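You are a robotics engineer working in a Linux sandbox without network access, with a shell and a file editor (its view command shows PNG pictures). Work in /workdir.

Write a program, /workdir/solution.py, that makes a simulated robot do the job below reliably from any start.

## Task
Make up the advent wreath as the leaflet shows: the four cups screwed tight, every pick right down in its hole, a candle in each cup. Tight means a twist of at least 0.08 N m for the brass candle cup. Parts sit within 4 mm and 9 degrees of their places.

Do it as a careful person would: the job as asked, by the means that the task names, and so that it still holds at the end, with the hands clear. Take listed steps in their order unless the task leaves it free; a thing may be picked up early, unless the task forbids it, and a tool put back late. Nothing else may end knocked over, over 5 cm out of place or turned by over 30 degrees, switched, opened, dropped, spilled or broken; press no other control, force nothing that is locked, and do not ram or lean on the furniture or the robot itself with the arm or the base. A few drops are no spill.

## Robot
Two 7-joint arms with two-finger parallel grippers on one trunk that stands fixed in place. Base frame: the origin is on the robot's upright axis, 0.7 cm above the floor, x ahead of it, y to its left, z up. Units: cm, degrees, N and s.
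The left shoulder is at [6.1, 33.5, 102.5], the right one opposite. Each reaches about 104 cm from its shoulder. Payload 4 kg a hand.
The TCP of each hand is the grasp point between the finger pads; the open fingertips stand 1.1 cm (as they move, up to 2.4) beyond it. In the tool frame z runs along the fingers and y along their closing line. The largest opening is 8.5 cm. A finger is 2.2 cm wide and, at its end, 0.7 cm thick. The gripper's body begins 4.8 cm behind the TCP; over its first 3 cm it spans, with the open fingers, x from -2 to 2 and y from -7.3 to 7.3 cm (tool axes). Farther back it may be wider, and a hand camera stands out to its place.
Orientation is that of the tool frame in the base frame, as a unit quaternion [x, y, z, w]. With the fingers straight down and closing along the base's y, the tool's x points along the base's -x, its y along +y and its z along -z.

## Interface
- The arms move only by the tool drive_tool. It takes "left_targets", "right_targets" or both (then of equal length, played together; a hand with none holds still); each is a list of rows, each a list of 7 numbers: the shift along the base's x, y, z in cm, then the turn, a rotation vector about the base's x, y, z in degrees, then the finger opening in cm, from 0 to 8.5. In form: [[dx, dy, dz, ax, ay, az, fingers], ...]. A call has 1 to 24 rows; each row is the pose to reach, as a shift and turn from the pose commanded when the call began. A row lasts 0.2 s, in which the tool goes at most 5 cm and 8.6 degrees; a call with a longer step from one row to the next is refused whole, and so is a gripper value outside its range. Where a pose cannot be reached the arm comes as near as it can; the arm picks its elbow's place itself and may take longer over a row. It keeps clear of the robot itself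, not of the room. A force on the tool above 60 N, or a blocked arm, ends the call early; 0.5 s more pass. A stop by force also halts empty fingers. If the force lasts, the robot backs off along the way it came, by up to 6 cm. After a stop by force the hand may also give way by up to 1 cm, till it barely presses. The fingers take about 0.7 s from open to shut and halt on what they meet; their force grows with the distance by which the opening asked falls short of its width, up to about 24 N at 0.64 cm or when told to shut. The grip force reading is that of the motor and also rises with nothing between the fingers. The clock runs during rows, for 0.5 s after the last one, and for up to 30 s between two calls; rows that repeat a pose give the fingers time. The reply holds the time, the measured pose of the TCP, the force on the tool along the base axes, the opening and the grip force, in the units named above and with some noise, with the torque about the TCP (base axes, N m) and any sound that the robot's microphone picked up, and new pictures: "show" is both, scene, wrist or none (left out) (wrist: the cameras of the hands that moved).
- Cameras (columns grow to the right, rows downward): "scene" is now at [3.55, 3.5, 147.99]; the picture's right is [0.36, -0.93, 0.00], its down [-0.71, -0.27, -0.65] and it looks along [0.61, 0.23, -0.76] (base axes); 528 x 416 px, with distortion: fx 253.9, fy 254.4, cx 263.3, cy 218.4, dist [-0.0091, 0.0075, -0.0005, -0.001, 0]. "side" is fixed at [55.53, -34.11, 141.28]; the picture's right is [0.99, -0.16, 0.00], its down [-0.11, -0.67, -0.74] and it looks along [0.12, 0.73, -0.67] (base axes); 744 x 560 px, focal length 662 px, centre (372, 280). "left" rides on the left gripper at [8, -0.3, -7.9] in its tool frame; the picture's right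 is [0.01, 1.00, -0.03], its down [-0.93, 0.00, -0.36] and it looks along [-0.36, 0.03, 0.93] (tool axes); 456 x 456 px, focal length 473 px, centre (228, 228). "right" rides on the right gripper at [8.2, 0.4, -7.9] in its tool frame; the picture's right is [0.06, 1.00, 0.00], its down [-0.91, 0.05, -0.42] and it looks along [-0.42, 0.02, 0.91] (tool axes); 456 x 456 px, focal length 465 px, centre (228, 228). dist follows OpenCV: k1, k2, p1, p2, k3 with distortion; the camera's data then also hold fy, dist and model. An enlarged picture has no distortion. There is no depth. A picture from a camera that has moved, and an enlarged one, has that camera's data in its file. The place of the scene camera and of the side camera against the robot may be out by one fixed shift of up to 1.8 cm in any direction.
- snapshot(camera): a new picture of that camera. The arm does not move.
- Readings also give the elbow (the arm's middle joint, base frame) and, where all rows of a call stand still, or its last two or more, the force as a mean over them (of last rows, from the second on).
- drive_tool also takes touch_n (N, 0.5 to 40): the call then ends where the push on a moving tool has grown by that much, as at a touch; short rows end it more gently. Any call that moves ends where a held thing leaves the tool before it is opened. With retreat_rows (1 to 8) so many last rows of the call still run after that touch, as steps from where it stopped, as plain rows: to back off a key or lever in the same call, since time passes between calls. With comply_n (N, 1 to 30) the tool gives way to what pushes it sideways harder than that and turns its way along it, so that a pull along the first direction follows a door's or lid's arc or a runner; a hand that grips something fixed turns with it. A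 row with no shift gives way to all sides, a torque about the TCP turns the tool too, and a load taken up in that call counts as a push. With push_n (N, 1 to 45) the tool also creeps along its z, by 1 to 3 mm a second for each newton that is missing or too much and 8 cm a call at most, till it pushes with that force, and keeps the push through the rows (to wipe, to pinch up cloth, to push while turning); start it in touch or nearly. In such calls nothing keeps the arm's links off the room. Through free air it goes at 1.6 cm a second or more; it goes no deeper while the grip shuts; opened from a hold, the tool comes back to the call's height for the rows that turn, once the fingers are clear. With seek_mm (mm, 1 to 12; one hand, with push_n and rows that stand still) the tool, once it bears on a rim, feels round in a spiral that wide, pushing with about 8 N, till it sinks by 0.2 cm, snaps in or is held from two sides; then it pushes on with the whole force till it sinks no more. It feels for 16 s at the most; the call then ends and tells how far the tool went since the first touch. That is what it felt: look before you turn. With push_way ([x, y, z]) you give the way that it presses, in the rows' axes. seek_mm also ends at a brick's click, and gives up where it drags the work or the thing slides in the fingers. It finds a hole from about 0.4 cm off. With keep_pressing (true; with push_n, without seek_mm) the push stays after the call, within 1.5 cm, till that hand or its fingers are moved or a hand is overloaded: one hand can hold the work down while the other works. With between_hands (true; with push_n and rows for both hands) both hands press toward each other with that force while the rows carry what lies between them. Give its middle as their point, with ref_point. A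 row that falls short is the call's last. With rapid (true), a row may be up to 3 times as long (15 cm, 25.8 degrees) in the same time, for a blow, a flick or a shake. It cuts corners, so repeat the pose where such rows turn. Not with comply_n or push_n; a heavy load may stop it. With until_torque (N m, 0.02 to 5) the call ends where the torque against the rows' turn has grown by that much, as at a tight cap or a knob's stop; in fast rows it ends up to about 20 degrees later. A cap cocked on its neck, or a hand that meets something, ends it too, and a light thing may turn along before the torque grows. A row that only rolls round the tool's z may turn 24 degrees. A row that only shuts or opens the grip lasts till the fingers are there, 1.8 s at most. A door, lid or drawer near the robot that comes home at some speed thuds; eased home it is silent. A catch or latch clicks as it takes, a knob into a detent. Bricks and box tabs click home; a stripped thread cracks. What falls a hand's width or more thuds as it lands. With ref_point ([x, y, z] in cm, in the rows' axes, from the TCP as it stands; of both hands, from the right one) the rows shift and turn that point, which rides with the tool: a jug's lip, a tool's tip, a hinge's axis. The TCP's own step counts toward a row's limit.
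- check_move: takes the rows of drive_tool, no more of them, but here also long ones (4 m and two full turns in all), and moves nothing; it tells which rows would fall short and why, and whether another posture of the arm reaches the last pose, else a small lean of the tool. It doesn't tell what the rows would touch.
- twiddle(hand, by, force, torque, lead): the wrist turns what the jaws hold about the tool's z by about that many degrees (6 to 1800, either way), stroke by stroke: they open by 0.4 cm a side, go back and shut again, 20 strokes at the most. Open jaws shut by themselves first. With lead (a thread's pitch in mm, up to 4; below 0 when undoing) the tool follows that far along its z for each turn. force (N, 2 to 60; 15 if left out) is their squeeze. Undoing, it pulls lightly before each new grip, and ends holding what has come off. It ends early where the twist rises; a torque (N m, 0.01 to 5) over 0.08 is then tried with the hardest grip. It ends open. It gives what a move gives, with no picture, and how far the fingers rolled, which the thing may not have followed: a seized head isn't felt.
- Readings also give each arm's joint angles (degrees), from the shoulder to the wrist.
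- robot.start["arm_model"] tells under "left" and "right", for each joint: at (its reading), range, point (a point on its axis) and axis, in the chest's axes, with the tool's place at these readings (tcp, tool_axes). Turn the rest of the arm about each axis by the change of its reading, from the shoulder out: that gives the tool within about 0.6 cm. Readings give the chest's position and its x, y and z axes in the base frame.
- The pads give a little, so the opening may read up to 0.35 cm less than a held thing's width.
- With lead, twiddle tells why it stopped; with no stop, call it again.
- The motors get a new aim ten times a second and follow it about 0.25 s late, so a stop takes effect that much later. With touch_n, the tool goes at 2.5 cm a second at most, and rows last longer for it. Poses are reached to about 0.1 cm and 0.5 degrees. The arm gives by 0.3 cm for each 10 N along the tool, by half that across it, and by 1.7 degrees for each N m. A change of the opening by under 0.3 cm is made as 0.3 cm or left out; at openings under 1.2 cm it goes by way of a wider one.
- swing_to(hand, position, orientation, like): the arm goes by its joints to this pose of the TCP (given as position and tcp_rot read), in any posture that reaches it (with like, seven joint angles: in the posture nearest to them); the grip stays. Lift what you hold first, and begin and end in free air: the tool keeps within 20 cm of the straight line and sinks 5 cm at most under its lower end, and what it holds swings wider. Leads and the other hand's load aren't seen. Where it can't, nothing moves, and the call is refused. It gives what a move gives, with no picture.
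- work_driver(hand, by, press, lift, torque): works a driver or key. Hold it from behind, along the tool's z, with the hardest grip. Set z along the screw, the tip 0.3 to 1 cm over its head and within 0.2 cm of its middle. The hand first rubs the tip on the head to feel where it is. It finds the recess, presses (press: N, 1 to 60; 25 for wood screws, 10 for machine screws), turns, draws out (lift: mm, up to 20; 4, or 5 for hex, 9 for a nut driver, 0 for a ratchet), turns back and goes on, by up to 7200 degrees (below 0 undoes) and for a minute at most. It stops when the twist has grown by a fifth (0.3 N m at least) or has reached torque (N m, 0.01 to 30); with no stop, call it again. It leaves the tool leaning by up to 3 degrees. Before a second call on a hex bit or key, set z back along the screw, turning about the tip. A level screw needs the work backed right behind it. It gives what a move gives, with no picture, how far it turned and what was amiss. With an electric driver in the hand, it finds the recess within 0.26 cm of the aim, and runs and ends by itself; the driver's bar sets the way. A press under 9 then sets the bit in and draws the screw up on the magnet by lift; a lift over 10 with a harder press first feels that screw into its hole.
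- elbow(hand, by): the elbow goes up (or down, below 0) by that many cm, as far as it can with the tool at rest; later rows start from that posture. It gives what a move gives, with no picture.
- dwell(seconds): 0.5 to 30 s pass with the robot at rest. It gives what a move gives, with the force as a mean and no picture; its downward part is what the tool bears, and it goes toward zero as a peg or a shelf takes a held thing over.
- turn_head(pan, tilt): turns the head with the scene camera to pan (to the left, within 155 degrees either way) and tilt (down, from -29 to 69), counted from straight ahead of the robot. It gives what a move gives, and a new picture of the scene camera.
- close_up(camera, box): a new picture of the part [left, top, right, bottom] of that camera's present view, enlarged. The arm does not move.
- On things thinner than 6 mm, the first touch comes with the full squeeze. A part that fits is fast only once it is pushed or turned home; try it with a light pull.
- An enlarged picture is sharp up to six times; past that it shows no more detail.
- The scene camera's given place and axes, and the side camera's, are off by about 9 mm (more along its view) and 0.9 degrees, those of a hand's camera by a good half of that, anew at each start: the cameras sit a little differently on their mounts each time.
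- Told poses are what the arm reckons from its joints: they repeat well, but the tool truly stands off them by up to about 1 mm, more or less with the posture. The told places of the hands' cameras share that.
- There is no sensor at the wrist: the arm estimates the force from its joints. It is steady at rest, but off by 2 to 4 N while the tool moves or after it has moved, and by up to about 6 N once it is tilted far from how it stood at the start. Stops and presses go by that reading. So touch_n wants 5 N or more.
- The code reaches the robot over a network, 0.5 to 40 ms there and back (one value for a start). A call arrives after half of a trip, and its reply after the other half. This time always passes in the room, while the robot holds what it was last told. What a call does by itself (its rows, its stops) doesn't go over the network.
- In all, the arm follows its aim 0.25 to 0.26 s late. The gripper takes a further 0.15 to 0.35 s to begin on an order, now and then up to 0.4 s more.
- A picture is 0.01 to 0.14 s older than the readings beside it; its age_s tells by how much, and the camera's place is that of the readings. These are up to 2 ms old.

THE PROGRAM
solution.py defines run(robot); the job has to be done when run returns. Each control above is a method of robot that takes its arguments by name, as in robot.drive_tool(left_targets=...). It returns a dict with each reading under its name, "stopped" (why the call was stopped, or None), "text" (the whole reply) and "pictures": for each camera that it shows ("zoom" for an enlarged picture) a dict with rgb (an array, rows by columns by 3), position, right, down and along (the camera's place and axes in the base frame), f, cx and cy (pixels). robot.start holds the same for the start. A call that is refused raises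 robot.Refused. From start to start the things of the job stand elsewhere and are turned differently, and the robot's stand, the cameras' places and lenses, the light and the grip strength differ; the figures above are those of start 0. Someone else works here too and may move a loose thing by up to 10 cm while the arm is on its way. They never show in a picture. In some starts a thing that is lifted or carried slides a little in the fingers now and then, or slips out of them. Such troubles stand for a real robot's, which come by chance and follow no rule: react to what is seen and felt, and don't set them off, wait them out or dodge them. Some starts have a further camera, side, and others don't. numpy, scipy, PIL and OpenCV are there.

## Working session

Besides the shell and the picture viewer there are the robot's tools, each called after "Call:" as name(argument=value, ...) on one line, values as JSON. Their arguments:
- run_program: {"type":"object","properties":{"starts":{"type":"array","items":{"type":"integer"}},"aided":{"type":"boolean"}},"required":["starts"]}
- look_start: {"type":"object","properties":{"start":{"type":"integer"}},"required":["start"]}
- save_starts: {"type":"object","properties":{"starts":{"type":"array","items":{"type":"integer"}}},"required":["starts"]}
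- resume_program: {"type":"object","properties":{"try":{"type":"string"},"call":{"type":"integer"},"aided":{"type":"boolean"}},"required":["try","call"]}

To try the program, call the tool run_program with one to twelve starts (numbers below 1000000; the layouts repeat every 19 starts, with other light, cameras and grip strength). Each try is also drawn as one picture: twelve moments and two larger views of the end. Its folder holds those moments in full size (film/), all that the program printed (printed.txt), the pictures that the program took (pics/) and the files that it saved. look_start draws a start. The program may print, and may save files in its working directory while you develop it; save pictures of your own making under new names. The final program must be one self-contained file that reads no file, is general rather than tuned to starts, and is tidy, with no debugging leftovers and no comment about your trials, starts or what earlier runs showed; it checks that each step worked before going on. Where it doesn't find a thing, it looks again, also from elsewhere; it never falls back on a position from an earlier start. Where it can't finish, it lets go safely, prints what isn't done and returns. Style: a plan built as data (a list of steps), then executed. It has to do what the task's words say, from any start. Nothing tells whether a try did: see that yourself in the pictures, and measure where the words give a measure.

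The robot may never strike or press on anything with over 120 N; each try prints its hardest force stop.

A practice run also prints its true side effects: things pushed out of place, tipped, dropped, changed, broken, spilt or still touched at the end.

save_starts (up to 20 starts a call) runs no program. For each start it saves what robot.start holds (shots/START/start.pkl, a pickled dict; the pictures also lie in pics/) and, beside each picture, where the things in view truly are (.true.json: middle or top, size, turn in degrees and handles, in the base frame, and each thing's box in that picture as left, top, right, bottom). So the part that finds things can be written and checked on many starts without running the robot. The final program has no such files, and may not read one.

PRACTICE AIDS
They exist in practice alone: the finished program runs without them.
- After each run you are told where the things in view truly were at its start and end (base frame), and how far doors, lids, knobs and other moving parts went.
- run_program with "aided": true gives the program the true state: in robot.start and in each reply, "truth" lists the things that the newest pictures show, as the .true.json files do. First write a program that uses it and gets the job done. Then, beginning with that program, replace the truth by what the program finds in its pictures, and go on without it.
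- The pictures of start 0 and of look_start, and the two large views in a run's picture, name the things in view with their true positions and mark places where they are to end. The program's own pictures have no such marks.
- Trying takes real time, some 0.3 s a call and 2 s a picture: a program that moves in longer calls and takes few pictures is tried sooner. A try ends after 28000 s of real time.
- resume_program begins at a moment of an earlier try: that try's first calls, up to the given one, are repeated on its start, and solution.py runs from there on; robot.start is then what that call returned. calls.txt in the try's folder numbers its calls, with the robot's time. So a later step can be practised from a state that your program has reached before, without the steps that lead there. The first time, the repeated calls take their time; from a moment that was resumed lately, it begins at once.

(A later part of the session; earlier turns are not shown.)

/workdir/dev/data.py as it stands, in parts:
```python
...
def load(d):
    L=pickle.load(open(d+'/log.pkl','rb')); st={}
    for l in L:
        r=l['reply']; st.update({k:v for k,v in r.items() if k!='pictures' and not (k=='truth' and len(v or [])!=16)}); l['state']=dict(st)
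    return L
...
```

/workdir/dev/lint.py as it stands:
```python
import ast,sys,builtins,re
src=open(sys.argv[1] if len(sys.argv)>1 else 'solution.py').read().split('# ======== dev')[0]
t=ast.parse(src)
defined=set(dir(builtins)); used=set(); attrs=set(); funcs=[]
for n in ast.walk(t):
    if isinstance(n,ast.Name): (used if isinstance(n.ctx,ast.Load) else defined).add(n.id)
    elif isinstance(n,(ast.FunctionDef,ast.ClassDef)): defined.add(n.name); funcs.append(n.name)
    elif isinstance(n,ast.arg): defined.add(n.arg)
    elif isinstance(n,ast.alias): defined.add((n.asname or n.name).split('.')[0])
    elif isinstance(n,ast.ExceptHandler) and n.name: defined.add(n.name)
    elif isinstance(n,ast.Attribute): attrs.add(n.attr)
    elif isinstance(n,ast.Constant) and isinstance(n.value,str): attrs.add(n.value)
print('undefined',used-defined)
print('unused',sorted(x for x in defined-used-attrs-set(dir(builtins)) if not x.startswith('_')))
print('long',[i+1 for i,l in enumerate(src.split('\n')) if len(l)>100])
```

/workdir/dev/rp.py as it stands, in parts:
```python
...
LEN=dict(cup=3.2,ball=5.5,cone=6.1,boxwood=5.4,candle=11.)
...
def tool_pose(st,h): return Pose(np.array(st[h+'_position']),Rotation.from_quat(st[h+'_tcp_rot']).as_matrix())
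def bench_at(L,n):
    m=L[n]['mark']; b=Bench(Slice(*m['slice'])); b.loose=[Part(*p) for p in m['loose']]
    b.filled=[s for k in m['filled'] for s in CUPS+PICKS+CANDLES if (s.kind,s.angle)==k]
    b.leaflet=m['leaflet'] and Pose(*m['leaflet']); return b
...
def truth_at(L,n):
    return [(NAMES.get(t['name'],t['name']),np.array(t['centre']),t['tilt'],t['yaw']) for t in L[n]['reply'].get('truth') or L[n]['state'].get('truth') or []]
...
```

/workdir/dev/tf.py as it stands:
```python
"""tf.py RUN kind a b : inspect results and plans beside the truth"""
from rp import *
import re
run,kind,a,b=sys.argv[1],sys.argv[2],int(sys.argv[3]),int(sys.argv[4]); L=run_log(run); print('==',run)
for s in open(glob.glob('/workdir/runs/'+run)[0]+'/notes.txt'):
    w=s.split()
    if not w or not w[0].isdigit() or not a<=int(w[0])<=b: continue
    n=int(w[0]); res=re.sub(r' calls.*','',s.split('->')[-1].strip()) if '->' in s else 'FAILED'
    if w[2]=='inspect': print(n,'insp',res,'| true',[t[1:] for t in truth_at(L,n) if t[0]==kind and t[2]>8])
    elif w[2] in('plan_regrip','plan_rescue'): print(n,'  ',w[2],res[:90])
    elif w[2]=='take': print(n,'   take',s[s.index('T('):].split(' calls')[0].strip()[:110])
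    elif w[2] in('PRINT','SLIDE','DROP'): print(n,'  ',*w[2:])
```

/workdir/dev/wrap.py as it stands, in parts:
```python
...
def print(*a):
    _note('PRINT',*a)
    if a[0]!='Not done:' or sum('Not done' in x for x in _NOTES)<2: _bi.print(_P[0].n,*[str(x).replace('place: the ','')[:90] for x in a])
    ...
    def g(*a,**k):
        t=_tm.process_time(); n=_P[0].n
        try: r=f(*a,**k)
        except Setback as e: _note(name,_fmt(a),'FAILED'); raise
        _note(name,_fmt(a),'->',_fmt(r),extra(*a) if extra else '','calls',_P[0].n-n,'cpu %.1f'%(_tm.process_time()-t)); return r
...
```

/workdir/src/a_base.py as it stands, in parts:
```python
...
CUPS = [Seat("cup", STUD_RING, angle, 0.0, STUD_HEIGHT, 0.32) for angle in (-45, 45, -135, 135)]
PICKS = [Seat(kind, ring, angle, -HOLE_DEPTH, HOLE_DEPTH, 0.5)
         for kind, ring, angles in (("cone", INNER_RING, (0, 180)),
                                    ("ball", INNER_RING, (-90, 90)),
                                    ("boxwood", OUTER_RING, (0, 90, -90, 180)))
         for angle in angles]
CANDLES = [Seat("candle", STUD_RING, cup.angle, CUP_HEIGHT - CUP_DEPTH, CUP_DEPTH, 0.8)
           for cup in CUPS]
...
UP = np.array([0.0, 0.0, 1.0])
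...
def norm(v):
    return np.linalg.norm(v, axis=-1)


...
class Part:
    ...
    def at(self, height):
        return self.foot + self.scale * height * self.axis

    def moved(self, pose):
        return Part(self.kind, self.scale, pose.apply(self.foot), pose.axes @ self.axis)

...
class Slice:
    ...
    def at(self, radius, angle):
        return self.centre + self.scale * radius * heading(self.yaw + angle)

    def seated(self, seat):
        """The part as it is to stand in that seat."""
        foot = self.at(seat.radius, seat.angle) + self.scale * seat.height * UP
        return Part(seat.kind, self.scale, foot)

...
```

Call:
run_program(starts=[104,103,102,110,87,111,112,113,114,115], aided=true)

```text
start 104: the program ran to its end; ended at 1702 s after 848 calls; force stops 0; side effects: none; picture: runs/027_start104/film.png
truly, at the start (base frame, cm): large birch slice middle [72.8, 23.9, 77.8], turned -87.0 degrees; tall red candle middle [53.7, 45.0, 81.1], turned 89.0 degrees; tall red candle middle [60.1, 48.3, 81.1], turned -100.0 degrees; tall red candle middle [66.5, 51.7, 81.1], turned 79.0 degrees; tall red candle middle [73.0, 55.0, 81.1], turned 31.0 degrees; silver ball pick middle [56.7, 36.5, 78.3], turned -130.0 degrees; boxwood pick middle [63.8, 3.0, 78.3], turned -147.0 degrees; frosted cone pick middle [63.2, 39.7, 78.6], turned 8.0 degrees; boxwood pick middle [71.6, 5.0, 78.3], turned -145.0 degrees; silver ball pick middle [69.7, 42.9, 78.3], turned 64.0 degrees; boxwood pick middle [79.4, 7.1, 78.3], turned -88.0 degrees; frosted cone pick middle [76.2, 46.1, 78.6], turned 139.0 degrees; boxwood pick middle [87.2, 9.1, 78.3], turned 110.0 degrees; brass candle cup middle [53.1, 31.1, 76.5], turned -54.0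 degrees; brass candle cup middle [53.1, 23.2, 76.5], turned 57.0 degrees; brass candle cup middle [57.2, 16.6, 76.5], turned 60.0 degrees
truly, at the end (base frame, cm): large birch slice middle [72.8, 24.0, 77.8], turned -87.0 degrees; tall red candle middle [78.7, 18.7, 86.9], turned 61.0 degrees; tall red candle middle [78.1, 29.8, 86.9], turned -118.0 degrees; tall red candle middle [67.6, 18.2, 86.9], turned 43.0 degrees; tall red candle middle [66.9, 29.2, 86.9], turned 4.0 degrees; silver ball pick middle [73.0, 20.8, 80.8], turned -129.0 degrees; boxwood pick middle [81.5, 24.4, 80.8], turned -142.0 degrees; frosted cone pick middle [76.0, 24.2, 81.1], turned -1.0 degrees; boxwood pick middle [72.4, 32.7, 80.8], turned -73.0 degrees; silver ball pick middle [72.6, 27.2, 80.8], turned 55.0 degrees; boxwood pick middle [73.3, 15.4, 80.8], turned -106.0 degrees; frosted cone pick middle [69.6, 23.8, 81.1], turned 111.0 degrees; boxwood pick middle [64.2, 23.5, 80.8], turned 110.0 degrees; brass candle cup middle [67.6, 18.1, 81.7], turned -54.0 degrees; brass candle cup middle [78.7, 18.8, 81.7], turned 90.0 degrees; brass candle cup middle [67.0, 29.2, 81.7], turned 113.0 degrees
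581 boxwood has slid in the fingers
848 The wreath is made up.
real 1428 cpu 89

start 103: the program ran to its end; ended at 1567 s after 786 calls; force stops 0; side effects: none; picture: runs/027_start103/film.png
truly, at the start (base frame, cm): large birch slice middle [65.8, 0.8, 76.9], turned -40.0 degrees; tall red candle middle [31.8, 4.2, 80.2], turned -96.0 degrees; tall red candle middle [36.0, 10.1, 80.2], turned 169.0 degrees; tall red candle middle [40.1, 16.0, 80.2], turned 155.0 degrees; tall red candle middle [44.3, 21.8, 80.2], turned -10.0 degrees; silver ball pick middle [42.4, 1.2, 77.4], turned 178.0 degrees; boxwood pick middle [70.3, -23.9, 77.4], turned 141.0 degrees; frosted cone pick middle [46.3, 7.3, 77.7], turned -150.0 degrees; boxwood pick middle [75.4, -17.7, 77.4], turned 71.0 degrees; silver ball pick middle [50.2, 13.3, 77.4], turned -169.0 degrees; boxwood pick middle [80.4, -11.4, 77.4], turned 163.0 degrees; frosted cone pick middle [54.1, 19.4, 77.7], turned 177.0 degrees; boxwood pick middle [85.5, -5.2, 77.4], turned -65.0 degrees; brass candle cup middle [42.3, -5.3, 75.6], turned 45.0 degrees; brass candle cup middle [50.3, -10.9, 75.6], turned -124.0 degrees; brass candle cup middle [57.9, -14.6, 75.6], turned 155.0 degrees
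truly, at the end (base frame, cm): large birch slice middle [65.9, 0.9, 76.9], turned -41.0 degrees; tall red candle middle [73.8, 1.4, 86.0], turned -123.0 degrees; tall red candle middle [65.4, 8.6, 86.0], turned -172.0 degrees; tall red candle middle [66.4, -7.0, 86.0], turned 146.0 degrees; tall red candle middle [58.1, 0.4, 86.0], turned -29.0 degrees; silver ball pick middle [68.3, -1.3, 79.9], turned 177.0 degrees; boxwood pick middle [71.6, 7.3, 79.9], turned 145.0 degrees; frosted cone pick middle [68.0, 3.2, 80.2], turned -136.0 degrees; boxwood pick middle [59.5, 6.6, 79.9], turned 45.0 degrees; silver ball pick middle [63.5, 3.0, 79.9], turned 173.0 degrees; boxwood pick middle [72.4, -4.9, 79.9], turned 147.0 degrees; frosted cone pick middle [63.8, -1.5, 80.2], turned 170.0 degrees; boxwood pick middle [60.2, -5.6, 79.9], turned -57.0 degrees; brass candle cup middle [73.7, 1.3, 80.8], turned -125.0 degrees; brass candle cup middle [65.4, 8.6, 80.8], turned 65.0 degrees; brass candle cup middle [66.4, -6.9, 80.8], turned -44.0 degrees
148 cup has been moved
572 boxwood has slid in the fingers
786 The wreath is made up.
real 1320 cpu 82

start 102: the program ran to its end; ended at 1645 s after 793 calls; force stops 0; side effects: none; picture: runs/027_start102/film.png
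truly, at the start (base frame, cm): large birch slice middle [72.3, 2.3, 75.8], turned 24.0 degrees; tall red candle middle [56.1, 29.8, 78.8], turned -123.0 degrees; tall red candle middle [62.5, 29.0, 78.8], turned -73.0 degrees; tall red candle middle [68.9, 28.1, 78.8], turned -19.0 degrees; tall red candle middle [75.3, 27.3, 78.8], turned 169.0 degrees; silver ball pick middle [55.7, 20.9, 76.2], turned 74.0 degrees; boxwood pick middle [59.4, -21.7, 76.2], turned -46.0 degrees; frosted cone pick middle [62.1, 19.8, 76.5], turned -167.0 degrees; boxwood pick middle [66.7, -21.6, 76.2], turned 174.0 degrees; silver ball pick middle [68.5, 18.7, 76.2], turned 168.0 degrees; boxwood pick middle [73.9, -21.5, 76.2], turned 151.0 degrees; frosted cone pick middle [74.9, 17.6, 76.5], turned -14.0 degrees; boxwood pick middle [81.1, -21.3, 76.2], turned 72.0 degrees; brass candle cup middle [55.3, 9.4, 74.6], turned -87.0 degrees; brass candle cup middle [57.8, 1.2, 74.6], turned -114.0 degrees; brass candle cup middle [55.8, -3.8, 74.6], turned -82.0 degrees
truly, at the end (base frame, cm): large birch slice middle [72.2, 2.4, 75.8], turned 17.0 degrees; tall red candle middle [78.4, -0.9, 84.0], turned -151.0 degrees; tall red candle middle [75.5, 8.6, 84.0], turned -91.0 degrees; tall red candle middle [68.9, -3.9, 84.0], turned -47.0 degrees; tall red candle middle [66.0, 5.7, 84.0], turned 142.0 degrees; silver ball pick middle [73.1, -0.4, 78.5], turned 12.0 degrees; boxwood pick middle [79.7, 4.6, 78.5], turned -28.0 degrees; frosted cone pick middle [75.0, 3.2, 78.7], turned 157.0 degrees; boxwood pick middle [70.0, 9.8, 78.5], turned -132.0 degrees; silver ball pick middle [71.4, 5.1, 78.5], turned -164.0 degrees; boxwood pick middle [74.5, -5.1, 78.5], turned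 -135.0 degrees; frosted cone pick middle [69.5, 1.5, 78.7], turned -58.0 degrees; boxwood pick middle [64.8, 0.1, 78.5], turned 82.0 degrees; brass candle cup middle [75.5, 8.6, 79.3], turned 76.0 degrees; brass candle cup middle [66.0, 5.7, 79.3], turned 64.0 degrees; brass candle cup middle [78.4, -0.9, 79.3], turned 76.0 degrees
793 The wreath is made up.
real 1391 cpu 78

start 110: the program ran to its end; ended at 1705 s after 865 calls; force stops 0; side effects: none; picture: runs/027_start110/film.png
truly, at the start (base frame, cm): large birch slice middle [70.0, -8.1, 77.5], turned -103.0 degrees; tall red candle middle [60.3, 19.5, 80.8], turned -153.0 degrees; tall red candle middle [67.4, 21.4, 80.8], turned -178.0 degrees; tall red candle middle [74.5, 23.3, 80.8], turned -109.0 degrees; tall red candle middle [81.6, 25.3, 80.8], turned -26.0 degrees; silver ball pick middle [57.4, 11.0, 77.9], turned 96.0 degrees; boxwood pick middle [51.9, -22.5, 77.9], turned 32.0 degrees; frosted cone pick middle [64.7, 11.0, 78.2], turned 112.0 degrees; boxwood pick middle [60.0, -24.0, 77.9], turned 138.0 degrees; silver ball pick middle [72.1, 10.9, 77.9], turned -170.0 degrees; boxwood pick middle [68.0, -25.5, 77.9], turned 78.0 degrees; frosted cone pick middle [79.4, 10.8, 78.2], turned -150.0 degrees; boxwood pick middle [76.1, -27.0, 77.9], turned -169.0 degrees; brass candle cup middle [54.2, 5.7, 76.1], turned -105.0 degrees; brass candle cup middle [51.8, -0.8, 76.1], turned -107.0 degrees; brass candle cup middle [51.6, -6.7, 76.1], turned -101.0 degrees
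truly, at the end (base frame, cm): large birch slice middle [69.9, -8.1, 77.5], turned -104.0 degrees; tall red candle middle [74.1, -14.9, 86.7], turned -179.0 degrees; tall red candle middle [76.8, -3.9, 86.7], turned 164.0 degrees; tall red candle middle [63.1, -12.1, 86.7], turned -148.0 degrees; tall red candle middle [65.8, -1.3, 86.7], turned -53.0 degrees; silver ball pick middle [69.2, -11.3, 80.5], turned 42.0 degrees; boxwood pick middle [78.5, -10.2, 80.5], turned 41.0 degrees; frosted cone pick middle [73.1, -8.9, 80.8], turned 81.0 degrees; boxwood pick middle [72.1, 0.5, 80.5], turned 156.0 degrees; silver ball pick middle [70.7, -4.9, 80.5], turned -161.0 degrees; boxwood pick middle [67.8, -16.6, 80.5], turned 123.0 degrees; frosted cone pick middle [66.7, -7.3, 80.8], turned -169.0 degrees; boxwood pick middle [61.4, -5.9, 80.5], turned -161.0 degrees; brass candle cup middle [63.1, -12.2, 81.4], turned 125.0 degrees; brass candle cup middle [74.0, -14.9, 81.4], turned 119.0 degrees; brass candle cup middle [76.8, -4.0, 81.4], turned 126.0 degrees
394 cup slipped out of the fingers
865 The wreath is made up.
real 1455 cpu 73

start 87: the program ran to its end; ended at 1686 s after 829 calls; force stops 0; side effects: none; picture: runs/027_start87/film.png
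truly, at the start (base frame, cm): large birch slice middle [75.9, 14.9, 76.6], turned -88.0 degrees; tall red candle middle [53.2, 42.9, 79.9], turned -133.0 degrees; tall red candle middle [60.4, 42.6, 79.9], turned 56.0 degrees; tall red candle middle [67.7, 42.2, 79.9], turned -90.0 degrees; tall red candle middle [74.9, 41.9, 79.9], turned 98.0 degrees; silver ball pick middle [54.1, 30.9, 77.0], turned 29.0 degrees; boxwood pick middle [64.0, -7.8, 77.0], turned -38.0 degrees; frosted cone pick middle [61.3, 31.4, 77.3], turned -155.0 degrees; boxwood pick middle [71.8, -5.7, 77.0], turned -152.0 degrees; silver ball pick middle [68.6, 31.9, 77.0], turned 85.0 degrees; boxwood pick middle [79.6, -3.5, 77.0], turned -14.0 degrees; frosted cone pick middle [75.8, 32.4, 77.3], turned 141.0 degrees; boxwood pick middle [87.4, -1.4, 77.0], turned -108.0 degrees; brass candle cup middle [54.2, 23.1, 75.2], turned -165.0 degrees; brass candle cup middle [56.8, 14.9, 75.2], turned -84.0 degrees; brass candle cup middle [56.7, 8.1, 75.2], turned 97.0 degrees
truly, at the end (base frame, cm): large birch slice middle [76.1, 15.1, 76.6], turned -90.0 degrees; tall red candle middle [81.6, 9.6, 85.7], turned -161.0 degrees; tall red candle middle [81.7, 20.7, 85.7], turned 34.0 degrees; tall red candle middle [70.5, 9.6, 85.7], turned -117.0 degrees; tall red candle middle [70.6, 20.7, 85.7], turned 81.0 degrees; silver ball pick middle [76.1, 11.9, 79.5], turned 30.0 degrees; boxwood pick middle [84.8, 15.1, 79.5], turned -36.0 degrees; frosted cone pick middle [79.3, 15.1, 79.8], turned -176.0 degrees; boxwood pick middle [76.1, 23.8, 79.5], turned -80.0 degrees; silver ball pick middle [76.1, 18.3, 79.5], turned 85.0 degrees; boxwood pick middle [76.0, 6.4, 79.5], turned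 -32.0 degrees; frosted cone pick middle [72.9, 15.1, 79.8], turned 124.0 degrees; boxwood pick middle [67.4, 15.1, 79.5], turned -99.0 degrees; brass candle cup middle [81.7, 20.7, 80.4], turned -76.0 degrees; brass candle cup middle [70.5, 9.6, 80.4], turned 1.0 degrees; brass candle cup middle [81.6, 9.5, 80.4], turned -167.0 degrees
829 The wreath is made up.
real 1411 cpu 75

start 111: the program ran to its end; ended at 1515 s after 770 calls; force stops 0; side effects: none; picture: runs/027_start111/film.png
truly, at the start (base frame, cm): large birch slice middle [66.6, 19.4, 76.3], turned -77.0 degrees; tall red candle middle [50.2, 42.9, 79.3], turned 2.0 degrees; tall red candle middle [56.4, 45.4, 79.3], turned -62.0 degrees; tall red candle middle [62.5, 47.9, 79.3], turned -63.0 degrees; tall red candle middle [68.7, 50.4, 79.3], turned -115.0 degrees; silver ball pick middle [53.5, 36.2, 76.7], turned -177.0 degrees; boxwood pick middle [57.4, -5.4, 76.7], turned -160.0 degrees; frosted cone pick middle [60.0, 37.2, 77.0], turned -49.0 degrees; boxwood pick middle [63.6, -1.4, 76.7], turned -107.0 degrees; silver ball pick middle [66.6, 38.3, 76.7], turned 28.0 degrees; boxwood pick middle [69.9, 2.5, 76.7], turned -65.0 degrees; frosted cone pick middle [73.2, 39.3, 77.0], turned 130.0 degrees; boxwood pick middle [76.2, 6.4, 76.7], turned -26.0 degrees; brass candle cup middle [49.9, 28.5, 75.0], turned -71.0 degrees; brass candle cup middle [52.3, 16.2, 75.0], turned -84.0 degrees; brass candle cup middle [53.1, 10.6, 75.0], turned -83.0 degrees
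truly, at the end (base frame, cm): large birch slice middle [66.6, 19.5, 76.3], turned -77.0 degrees; tall red candle middle [72.7, 15.7, 84.7], turned -19.0 degrees; tall red candle middle [70.4, 25.6, 84.7], turned -80.0 degrees; tall red candle middle [62.7, 13.4, 84.7], turned -97.0 degrees; tall red candle middle [60.5, 23.3, 84.7], turned -143.0 degrees; silver ball pick middle [67.2, 16.6, 79.0], turned 93.0 degrees; boxwood pick middle [74.4, 21.3, 79.0], turned -105.0 degrees; frosted cone pick middle [69.5, 20.2, 79.3], turned -104.0 degrees; boxwood pick middle [64.8, 27.3, 79.0], turned -149.0 degrees; silver ball pick middle [65.9, 22.4, 79.0], turned -53.0 degrees; boxwood pick middle [68.4, 11.7, 79.0], turned -81.0 degrees; frosted cone pick middle [63.7, 18.8, 79.3], turned 100.0 degrees; boxwood pick middle [58.8, 17.7, 79.0], turned 11.0 degrees; brass candle cup middle [60.5, 23.3, 79.8], turned -38.0 degrees; brass candle cup middle [70.4, 25.6, 79.8], turned -20.0 degrees; brass candle cup middle [72.7, 15.7, 79.8], turned -19.0 degrees
770 The wreath is made up.
real 1282 cpu 77

start 112: the program ran to its end; ended at 1711 s after 855 calls; force stops 0; side effects: none; picture: runs/027_start112/film.png
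truly, at the start (base frame, cm): large birch slice middle [68.8, -1.1, 77.6], turned -25.0 degrees; tall red candle middle [43.7, 13.9, 80.8], turned 134.0 degrees; tall red candle middle [45.7, 20.6, 80.8], turned -102.0 degrees; tall red candle middle [47.7, 27.2, 80.8], turned 29.0 degrees; tall red candle middle [49.7, 33.9, 80.8], turned -178.0 degrees; silver ball pick middle [46.3, 3.8, 78.1], turned -1.0 degrees; boxwood pick middle [72.3, -23.3, 78.1], turned 42.0 degrees; frosted cone pick middle [50.0, 9.7, 78.4], turned -166.0 degrees; boxwood pick middle [78.3, -18.4, 78.1], turned 162.0 degrees; silver ball pick middle [57.7, 11.5, 77.5], turned 152.0 degrees; boxwood pick middle [84.3, -13.5, 78.1], turned -105.0 degrees; frosted cone pick middle [57.4, 21.4, 78.4], turned -73.0 degrees; boxwood pick middle [90.3, -8.6, 78.1], turned 26.0 degrees; brass candle cup middle [50.7, -4.8, 76.3], turned -39.0 degrees; brass candle cup middle [54.5, -9.6, 76.3], turned -39.0 degrees; brass candle cup middle [59.9, -13.9, 76.3], turned -33.0 degrees
truly, at the end (base frame, cm): large birch slice middle [68.9, -1.1, 77.6], turned -26.0 degrees; tall red candle middle [76.0, 1.3, 86.4], turned 135.0 degrees; tall red candle middle [66.4, 6.0, 86.4], turned -110.0 degrees; tall red candle middle [71.4, -8.2, 86.4], turned 1.0 degrees; tall red candle middle [61.8, -3.5, 86.4], turned 146.0 degrees; silver ball pick middle [71.7, -2.4, 80.4], turned 7.0 degrees; boxwood pick middle [72.6, 6.4, 80.4], turned 54.0 degrees; frosted cone pick middle [70.3, 1.6, 80.7], turned -166.0 degrees; boxwood pick middle [61.5, 2.5, 80.4], turned 126.0 degrees; silver ball pick middle [66.2, 0.3, 80.4], turned 152.0 degrees; boxwood pick middle [76.4, -4.8, 80.4], turned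 -105.0 degrees; frosted cone pick middle [67.6, -3.8, 80.7], turned -93.0 degrees; boxwood pick middle [65.3, -8.6, 80.4], turned 62.0 degrees; brass candle cup middle [76.1, 1.3, 81.3], turned 33.0 degrees; brass candle cup middle [66.5, 6.0, 81.3], turned 32.0 degrees; brass candle cup middle [71.4, -8.2, 81.3], turned 10.0 degrees
855 The wreath is made up.
real 1556 cpu 78

start 113: the program ran to its end; ended at 1508 s after 758 calls; force stops 0; side effects: none; picture: runs/027_start113/film.png
truly, at the start (base frame, cm): large birch slice middle [72.4, 18.4, 76.1], turned -81.0 degrees; tall red candle middle [50.2, 44.3, 79.1], turned -179.0 degrees; tall red candle middle [56.7, 46.2, 79.1], turned 9.0 degrees; tall red candle middle [63.1, 48.1, 79.1], turned 93.0 degrees; tall red candle middle [69.5, 49.9, 79.1], turned -127.0 degrees; silver ball pick middle [58.7, 34.9, 76.5], turned 128.0 degrees; boxwood pick middle [60.1, -0.1, 76.5], turned 27.0 degrees; frosted cone pick middle [65.2, 36.4, 76.8], turned 42.0 degrees; boxwood pick middle [67.5, 0.8, 76.5], turned -170.0 degrees; silver ball pick middle [71.8, 37.9, 76.5], turned -147.0 degrees; boxwood pick middle [74.9, 1.7, 76.5], turned -158.0 degrees; frosted cone pick middle [78.3, 39.4, 76.8], turned -153.0 degrees; boxwood pick middle [82.3, 2.5, 76.5], turned -88.0 degrees; brass candle cup middle [51.0, 30.0, 74.8], turned -101.0 degrees; brass candle cup middle [55.1, 19.8, 74.8], turned -50.0 degrees; brass candle cup middle [57.7, 12.7, 74.8], turned -93.0 degrees
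truly, at the end (base frame, cm): large birch slice middle [72.4, 18.4, 76.1], turned -82.0 degrees; tall red candle middle [78.3, 14.0, 84.5], turned 145.0 degrees; tall red candle middle [76.8, 24.3, 84.5], turned -18.0 degrees; tall red candle middle [68.1, 12.6, 84.5], turned 56.0 degrees; tall red candle middle [66.5, 22.8, 84.5], turned -154.0 degrees; silver ball pick middle [72.8, 15.5, 78.8], turned 47.0 degrees; boxwood pick middle [80.4, 19.6, 78.8], turned 27.0 degrees; frosted cone pick middle [75.3, 18.9, 79.1], turned 33.0 degrees; boxwood pick middle [71.3, 26.4, 78.8], turned 136.0 degrees; silver ball pick middle [72.0, 21.4, 78.8], turned -139.0 degrees; boxwood pick middle [73.5, 10.5, 78.8], turned -168.0 degrees; frosted cone pick middle [69.5, 18.0, 79.1], turned 173.0 degrees; boxwood pick middle [64.4, 17.3, 78.8], turned -70.0 degrees; brass candle cup middle [68.0, 12.6, 79.6], turned 35.0 degrees; brass candle cup middle [76.7, 24.3, 79.6], turned 113.0 degrees; brass candle cup middle [66.6, 22.8, 79.6], turned 67.0 degrees
305 cup has been moved
758 The wreath is made up.
real 1266 cpu 77

start 114: the program ran to its end; ended at 1478 s after 738 calls; force stops 0; side effects: none; picture: runs/027_start114/film.png
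truly, at the start (base frame, cm): large birch slice middle [66.1, 21.5, 75.9], turned -65.0 degrees; tall red candle middle [46.3, 43.0, 78.9], turned -130.0 degrees; tall red candle middle [52.4, 45.2, 78.9], turned 21.0 degrees; tall red candle middle [58.5, 47.5, 78.9], turned -51.0 degrees; tall red candle middle [64.6, 49.8, 78.9], turned -179.0 degrees; silver ball pick middle [54.2, 34.5, 76.4], turned -155.0 degrees; boxwood pick middle [56.9, 1.9, 76.4], turned -156.0 degrees; frosted cone pick middle [60.0, 37.4, 76.6], turned -109.0 degrees; boxwood pick middle [64.0, 2.9, 76.4], turned 159.0 degrees; silver ball pick middle [65.9, 40.2, 76.4], turned 174.0 degrees; boxwood pick middle [71.2, 3.9, 76.4], turned 157.0 degrees; frosted cone pick middle [71.7, 43.1, 76.6], turned -80.0 degrees; boxwood pick middle [78.4, 4.9, 76.4], turned 170.0 degrees; brass candle cup middle [45.8, 33.1, 74.7], turned -163.0 degrees; brass candle cup middle [49.6, 26.5, 74.7], turned 176.0 degrees; brass candle cup middle [52.5, 17.3, 74.7], turned -94.0 degrees
truly, at the end (base frame, cm): large birch slice middle [66.2, 21.4, 75.9], turned -65.0 degrees; tall red candle middle [72.7, 19.0, 84.1], turned -157.0 degrees; tall red candle middle [68.6, 28.0, 84.1], turned -1.0 degrees; tall red candle middle [63.8, 14.8, 84.1], turned -90.0 degrees; tall red candle middle [59.6, 23.8, 84.1], turned 154.0 degrees; silver ball pick middle [67.4, 18.8, 78.6], turned 142.0 degrees; boxwood pick middle [73.3, 24.7, 78.6], turned -102.0 degrees; frosted cone pick middle [68.7, 22.6, 78.9], turned -151.0 degrees; boxwood pick middle [62.9, 28.5, 78.6], turned 122.0 degrees; silver ball pick middle [65.0, 24.0, 78.6], turned 101.0 degrees; boxwood pick middle [69.5, 14.3, 78.6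], turned 148.0 degrees; frosted cone pick middle [63.6, 20.2, 78.9], turned -125.0 degrees; boxwood pick middle [59.1, 18.2, 78.6], turned 178.0 degrees; brass candle cup middle [63.7, 14.8, 79.4], turned -44.0 degrees; brass candle cup middle [59.6, 23.8, 79.4], turned -53.0 degrees; brass candle cup middle [68.6, 28.0, 79.4], turned 62.0 degrees
201 cup has been moved
738 The wreath is made up.
real 1268 cpu 77

start 115: the program ran to its end; ended at 1916 s after 993 calls; force stops 0; side effects: none; picture: runs/027_start115/film.png
truly, at the start (base frame, cm): large birch slice middle [69.7, 11.6, 76.3], turned -85.0 degrees; tall red candle middle [54.2, 38.9, 79.5], turned -104.0 degrees; tall red candle middle [61.2, 38.3, 79.5], turned 57.0 degrees; tall red candle middle [68.2, 37.6, 79.5], turned 166.0 degrees; tall red candle middle [75.2, 37.0, 79.5], turned -149.0 degrees; silver ball pick middle [59.9, 29.4, 76.7], turned -64.0 degrees; boxwood pick middle [56.3, -13.8, 76.7], turned -93.0 degrees; frosted cone pick middle [66.7, 27.7, 77.0], turned 49.0 degrees; boxwood pick middle [64.1, -13.1, 76.7], turned -132.0 degrees; silver ball pick middle [73.5, 25.9, 76.7], turned -75.0 degrees; boxwood pick middle [71.9, -12.4, 76.7], turned 36.0 degrees; frosted cone pick middle [80.3, 24.1, 77.0], turned -95.0 degrees; boxwood pick middle [79.7, -11.7, 76.7], turned -174.0 degrees; brass candle cup middle [53.7, 24.1, 75.0], turned -82.0 degrees; brass candle cup middle [53.4, 15.2, 75.0], turned -81.0 degrees; brass candle cup middle [56.5, 5.1, 75.0], turned -100.0 degrees
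truly, at the end (base frame, cm): large birch slice middle [69.8, 11.6, 76.3], turned -86.0 degrees; tall red candle middle [75.5, 6.5, 85.1], turned -132.0 degrees; tall red candle middle [74.8, 17.4, 85.1], turned 39.0 degrees; tall red candle middle [64.8, 5.9, 85.1], turned 139.0 degrees; tall red candle middle [64.1, 16.6, 85.1], turned -165.0 degrees; silver ball pick middle [69.6, 14.7, 79.2], turned -53.0 degrees; boxwood pick middle [78.2, 12.1, 79.2], turned -84.0 degrees; frosted cone pick middle [72.9, 11.8, 79.5], turned 41.0 degrees; boxwood pick middle [69.2, 20.0, 79.2], turned -150.0 degrees; silver ball pick middle [70.0, 8.5, 79.2], turned 159.0 degrees; boxwood pick middle [70.3, 3.2, 79.2], turned 29.0 degrees; frosted cone pick middle [66.7, 11.4, 79.5], turned -113.0 degrees; boxwood pick middle [61.4, 11.1, 79.2], turned 178.0 degrees; brass candle cup middle [64.1, 16.6, 80.0], turned 102.0 degrees; brass candle cup middle [74.8, 17.3, 80.0], turned 113.0 degrees; brass candle cup middle [64.8, 5.9, 80.0], turned 79.0 degrees
578 ball has slid in the fingers
603 ball has slid in the fingers
719 ball at 90 degrees may not be right down
993 The wreath is made up.
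real 1584 cpu 95
```

```bash
cd /workdir/dev && cat > t_touch.py <<'E'
from rp import *
import collections
C=collections.defaultdict(list); S=collections.defaultdict(list); F=collections.Counter()
for d in [d for p in sys.argv[1:] for d in sorted(glob.glob('/workdir/runs/'+p))]:
    L=load(d); cur=[]
    for n,l in enumerate(L+[dict(stack=[],args={})]):
        if 'insert' in l['stack']:
            if 'touch_n' in l['args'] and l['mark']['load']: cur.append(n)
        elif cur:
            m=L[cur[0]]['mark']; h=m['arm']; ld=Part(*m['load']); b=bench_at(L,cur[0]); foot=lambda k:ld.moved(tool_pose(L[k]['state'],h)).foot
            seat=min((s for s in CUPS+PICKS+CANDLES if s.kind==ld.kind),key=lambda s:norm((b.slice.seated(s).foot-foot(cur[0]))[:2])); g=b.slice.seated(seat)
            so=[k for k in cur if 'sound' in L[k]['stack']]; pr=[k for k in cur if k not in so and L[k]['args']['touch_n']<9]; pu=[k for k in cur if L[k]['args']['touch_n']==9]
            C[ld.kind].append(len(pr)); S[ld.kind].append(len(so)); F[ld.kind]+=max(0,len(pu)-1)
            if len(pr)>6 or len(pu)>1:
                P=tool_pose(L[cur[0]-2]['state'],h); T=[t for t in truth_at(L,cur[0]-2) if t[0]==ld.kind and norm(t[1]-P.place)<5]
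                print(d[-12:],cur[0],seat,'lean %.0f'%P.lean,len(pr),len(pu),[((t[1]-ld.moved(P).at(LEN[ld.kind]/2)).round(2),t[2]) for t in T])
                ks=so[-1:]+sorted(pr+pu); print('   ',' '.join('(%.2f %.2f %.2f)'%tuple(foot(k)-g.foot-UP*seat.depth*g.scale)+'!'*(k in pu) for k in (ks if len(ks)<=12 else ks[:9]+ks[-3:])))
            cur=[]
for k in C: print(k,sorted(collections.Counter(C[k]).items()),'sound',sorted(collections.Counter(S[k]).items()),'failed pushes',F[k])
E
python3 t_touch.py '027*'; python3 tf.py 027_start115 ball 560 730 | cut -c1-200; grep slippage ../runs/027_start115/notes.txt | grep ball | cut -c1-80
```

```text
027_start112 210 the cup at 45 degrees lean 5 7 1 [(array([ 0.12, -0.15,  0.19]), 0)]
    (-0.31 -0.49 -0.21) (0.09 0.00 -0.24) (-0.10 0.04 -0.29) (-0.04 -0.12 -0.23) (0.10 0.13 -0.23) (0.19 -0.13 -0.24) (-0.03 0.10 -0.22) (-0.20 0.04 -0.58) (-0.19 0.06 -0.73)!
027_start115 660 the ball at 90 degrees lean 0 26 1 [(array([ 0.04, -0.01, -0.03]), 6)]
    (0.09 -0.54 -0.00) (0.05 0.01 -0.00) (-0.13 -0.01 -0.02) (-0.01 -0.08 -0.01) (-0.10 0.11 -0.01) (0.22 -0.02 -0.01) (0.07 0.16 -0.01) (0.20 -0.14 -0.00) (-0.17 -0.10 -0.03) (0.38 0.25 -0.02) (-0.19 -0.28 -0.37) (-0.18 -0.25 -1.08)!
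/027_start87 483 the cone at 180 degrees lean 5 7 1 [(array([ 0.28, -0.  ,  0.47]), 1)]
    (-0.17 -0.52 -0.55) (-0.02 0.08 -0.66) (0.04 -0.01 -0.58) (-0.14 -0.03 -0.55) (0.17 -0.09 -0.57) (0.03 -0.16 -0.56) (0.12 0.06 -0.56) (-0.09 0.13 -0.92) (-0.06 0.10 -2.64)!
cup [(1, 34), (2, 2), (3, 2), (5, 1), (7, 1)] sound [(3, 35), (4, 5)] failed pushes 0
cone [(1, 17), (2, 1), (6, 1), (7, 1)] sound [(3, 18), (4, 2)] failed pushes 0
ball [(1, 16), (2, 3), (26, 1)] sound [(3, 17), (4, 3)] failed pushes 0
boxwood [(1, 33), (2, 5), (3, 1), (4, 1)] sound [(3, 38), (4, 2)] failed pushes 0
candle [(1, 39), (2, 1)] sound [(6, 2), (7, 35), (8, 3)] failed pushes 0
== 027_start115
569 insp ball[59.99 29.54 73.96]  | true []
576    take T(9.1 left [59.77 29.56 79.16]l10@-5c-5 [70.07  8.78 81.64]l10@-86c-86)) -> None left w 1.01
578    PRINT place: the ball has slid in the fingers
592 insp ball[59.83 29.37 73.92]  | true []
599    take T(9.1 left [59.6  29.39 79.13]l10@-5c-5 [70.1   8.8  81.64]l10@-86c-86)) -> None left w 1.01
603    PRINT place: the ball has slid in the fingers
617 insp ball[73.57 25.98 74.01]  | true []
624    take T(10.3 left [73.4  25.83 79.22]l10@40c40 [70.1   8.78 81.64]l10@-86c-86)) -> None left w 1.01
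647 insp ball[59.74 29.35 74.01]  | true []
654    take T(8.6 left [59.74 29.35 79.24]l0@-5c-5 [69.7  14.78 81.66]l0@4c4)) -> None left w 1.01
719    PRINT place: the ball at 90 degrees may not be right down
730 insp ball[69.7  14.75 76.34]  | true []
 576 1093.9 slippage (  ball[60.01 29.52 77.47]) -> 0.00  calls 0 cpu 0.0
 578 1097.8 slippage (  ball[69.74 12.64 80.54]) -> 1.10  calls 0 cpu 0.0
 599 1139.3 slippage (  ball[59.81 29.48 77.43]) -> 0.00  calls 0 cpu 0.0
 601 1143.2 slippage (  ball[69.87 12.64 80.48]) -> 0.10  calls 0 cpu 0.0
 603 1144.9 slippage (  ball[70.11  8.5  80.56]) -> 1.00  calls 0 cpu 0.0
 624 1185.3 slippage (  ball[73.68 25.88 77.54]) -> 0.00  calls 0 cpu 0.0
 626 1190.4 slippage (  ball[69.84 12.71 80.56]) -> 0.00  calls 0 cpu 0.0
 628 1192.0 slippage (  ball[70.14  8.47 80.46]) -> 0.00  calls 0 cpu 0.0
 654 1245.0 slippage (  ball[59.73 29.36 77.57]) -> 0.00  calls 0 cpu 0.0
 656 1247.3 slippage (  ball[66.68 14.52 81.1 ]) -> 0.00  calls 0 cpu 0.0
 658 1249.0 slippage (  ball[69.79 14.81 80.46]) -> 0.00  calls 0 cpu 0.0
```

```bash
cd /workdir && cat build.sh && ./build.sh && python3 dev/lint.py; wc -l solution.py; ls; ls tries 2>/dev/null | tail -20
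```

```text
#!/bin/bash
# usage: build.sh [extra files]
cd /workdir; for f in src/*.py "$@"; do cat $f; echo; done | sed -e :a -e '/^\n*$/{$d;N;ba' -e '}' > solution.py; python3 -m py_compile solution.py && wc -l solution.py
1842 solution.py
undefined set()
unused ['run']
long []
1842 solution.py
__pycache__
build.sh
dev
last.sh
mont.py
pics
runs
shots
solution.py
src
start0
summ.py
v
```

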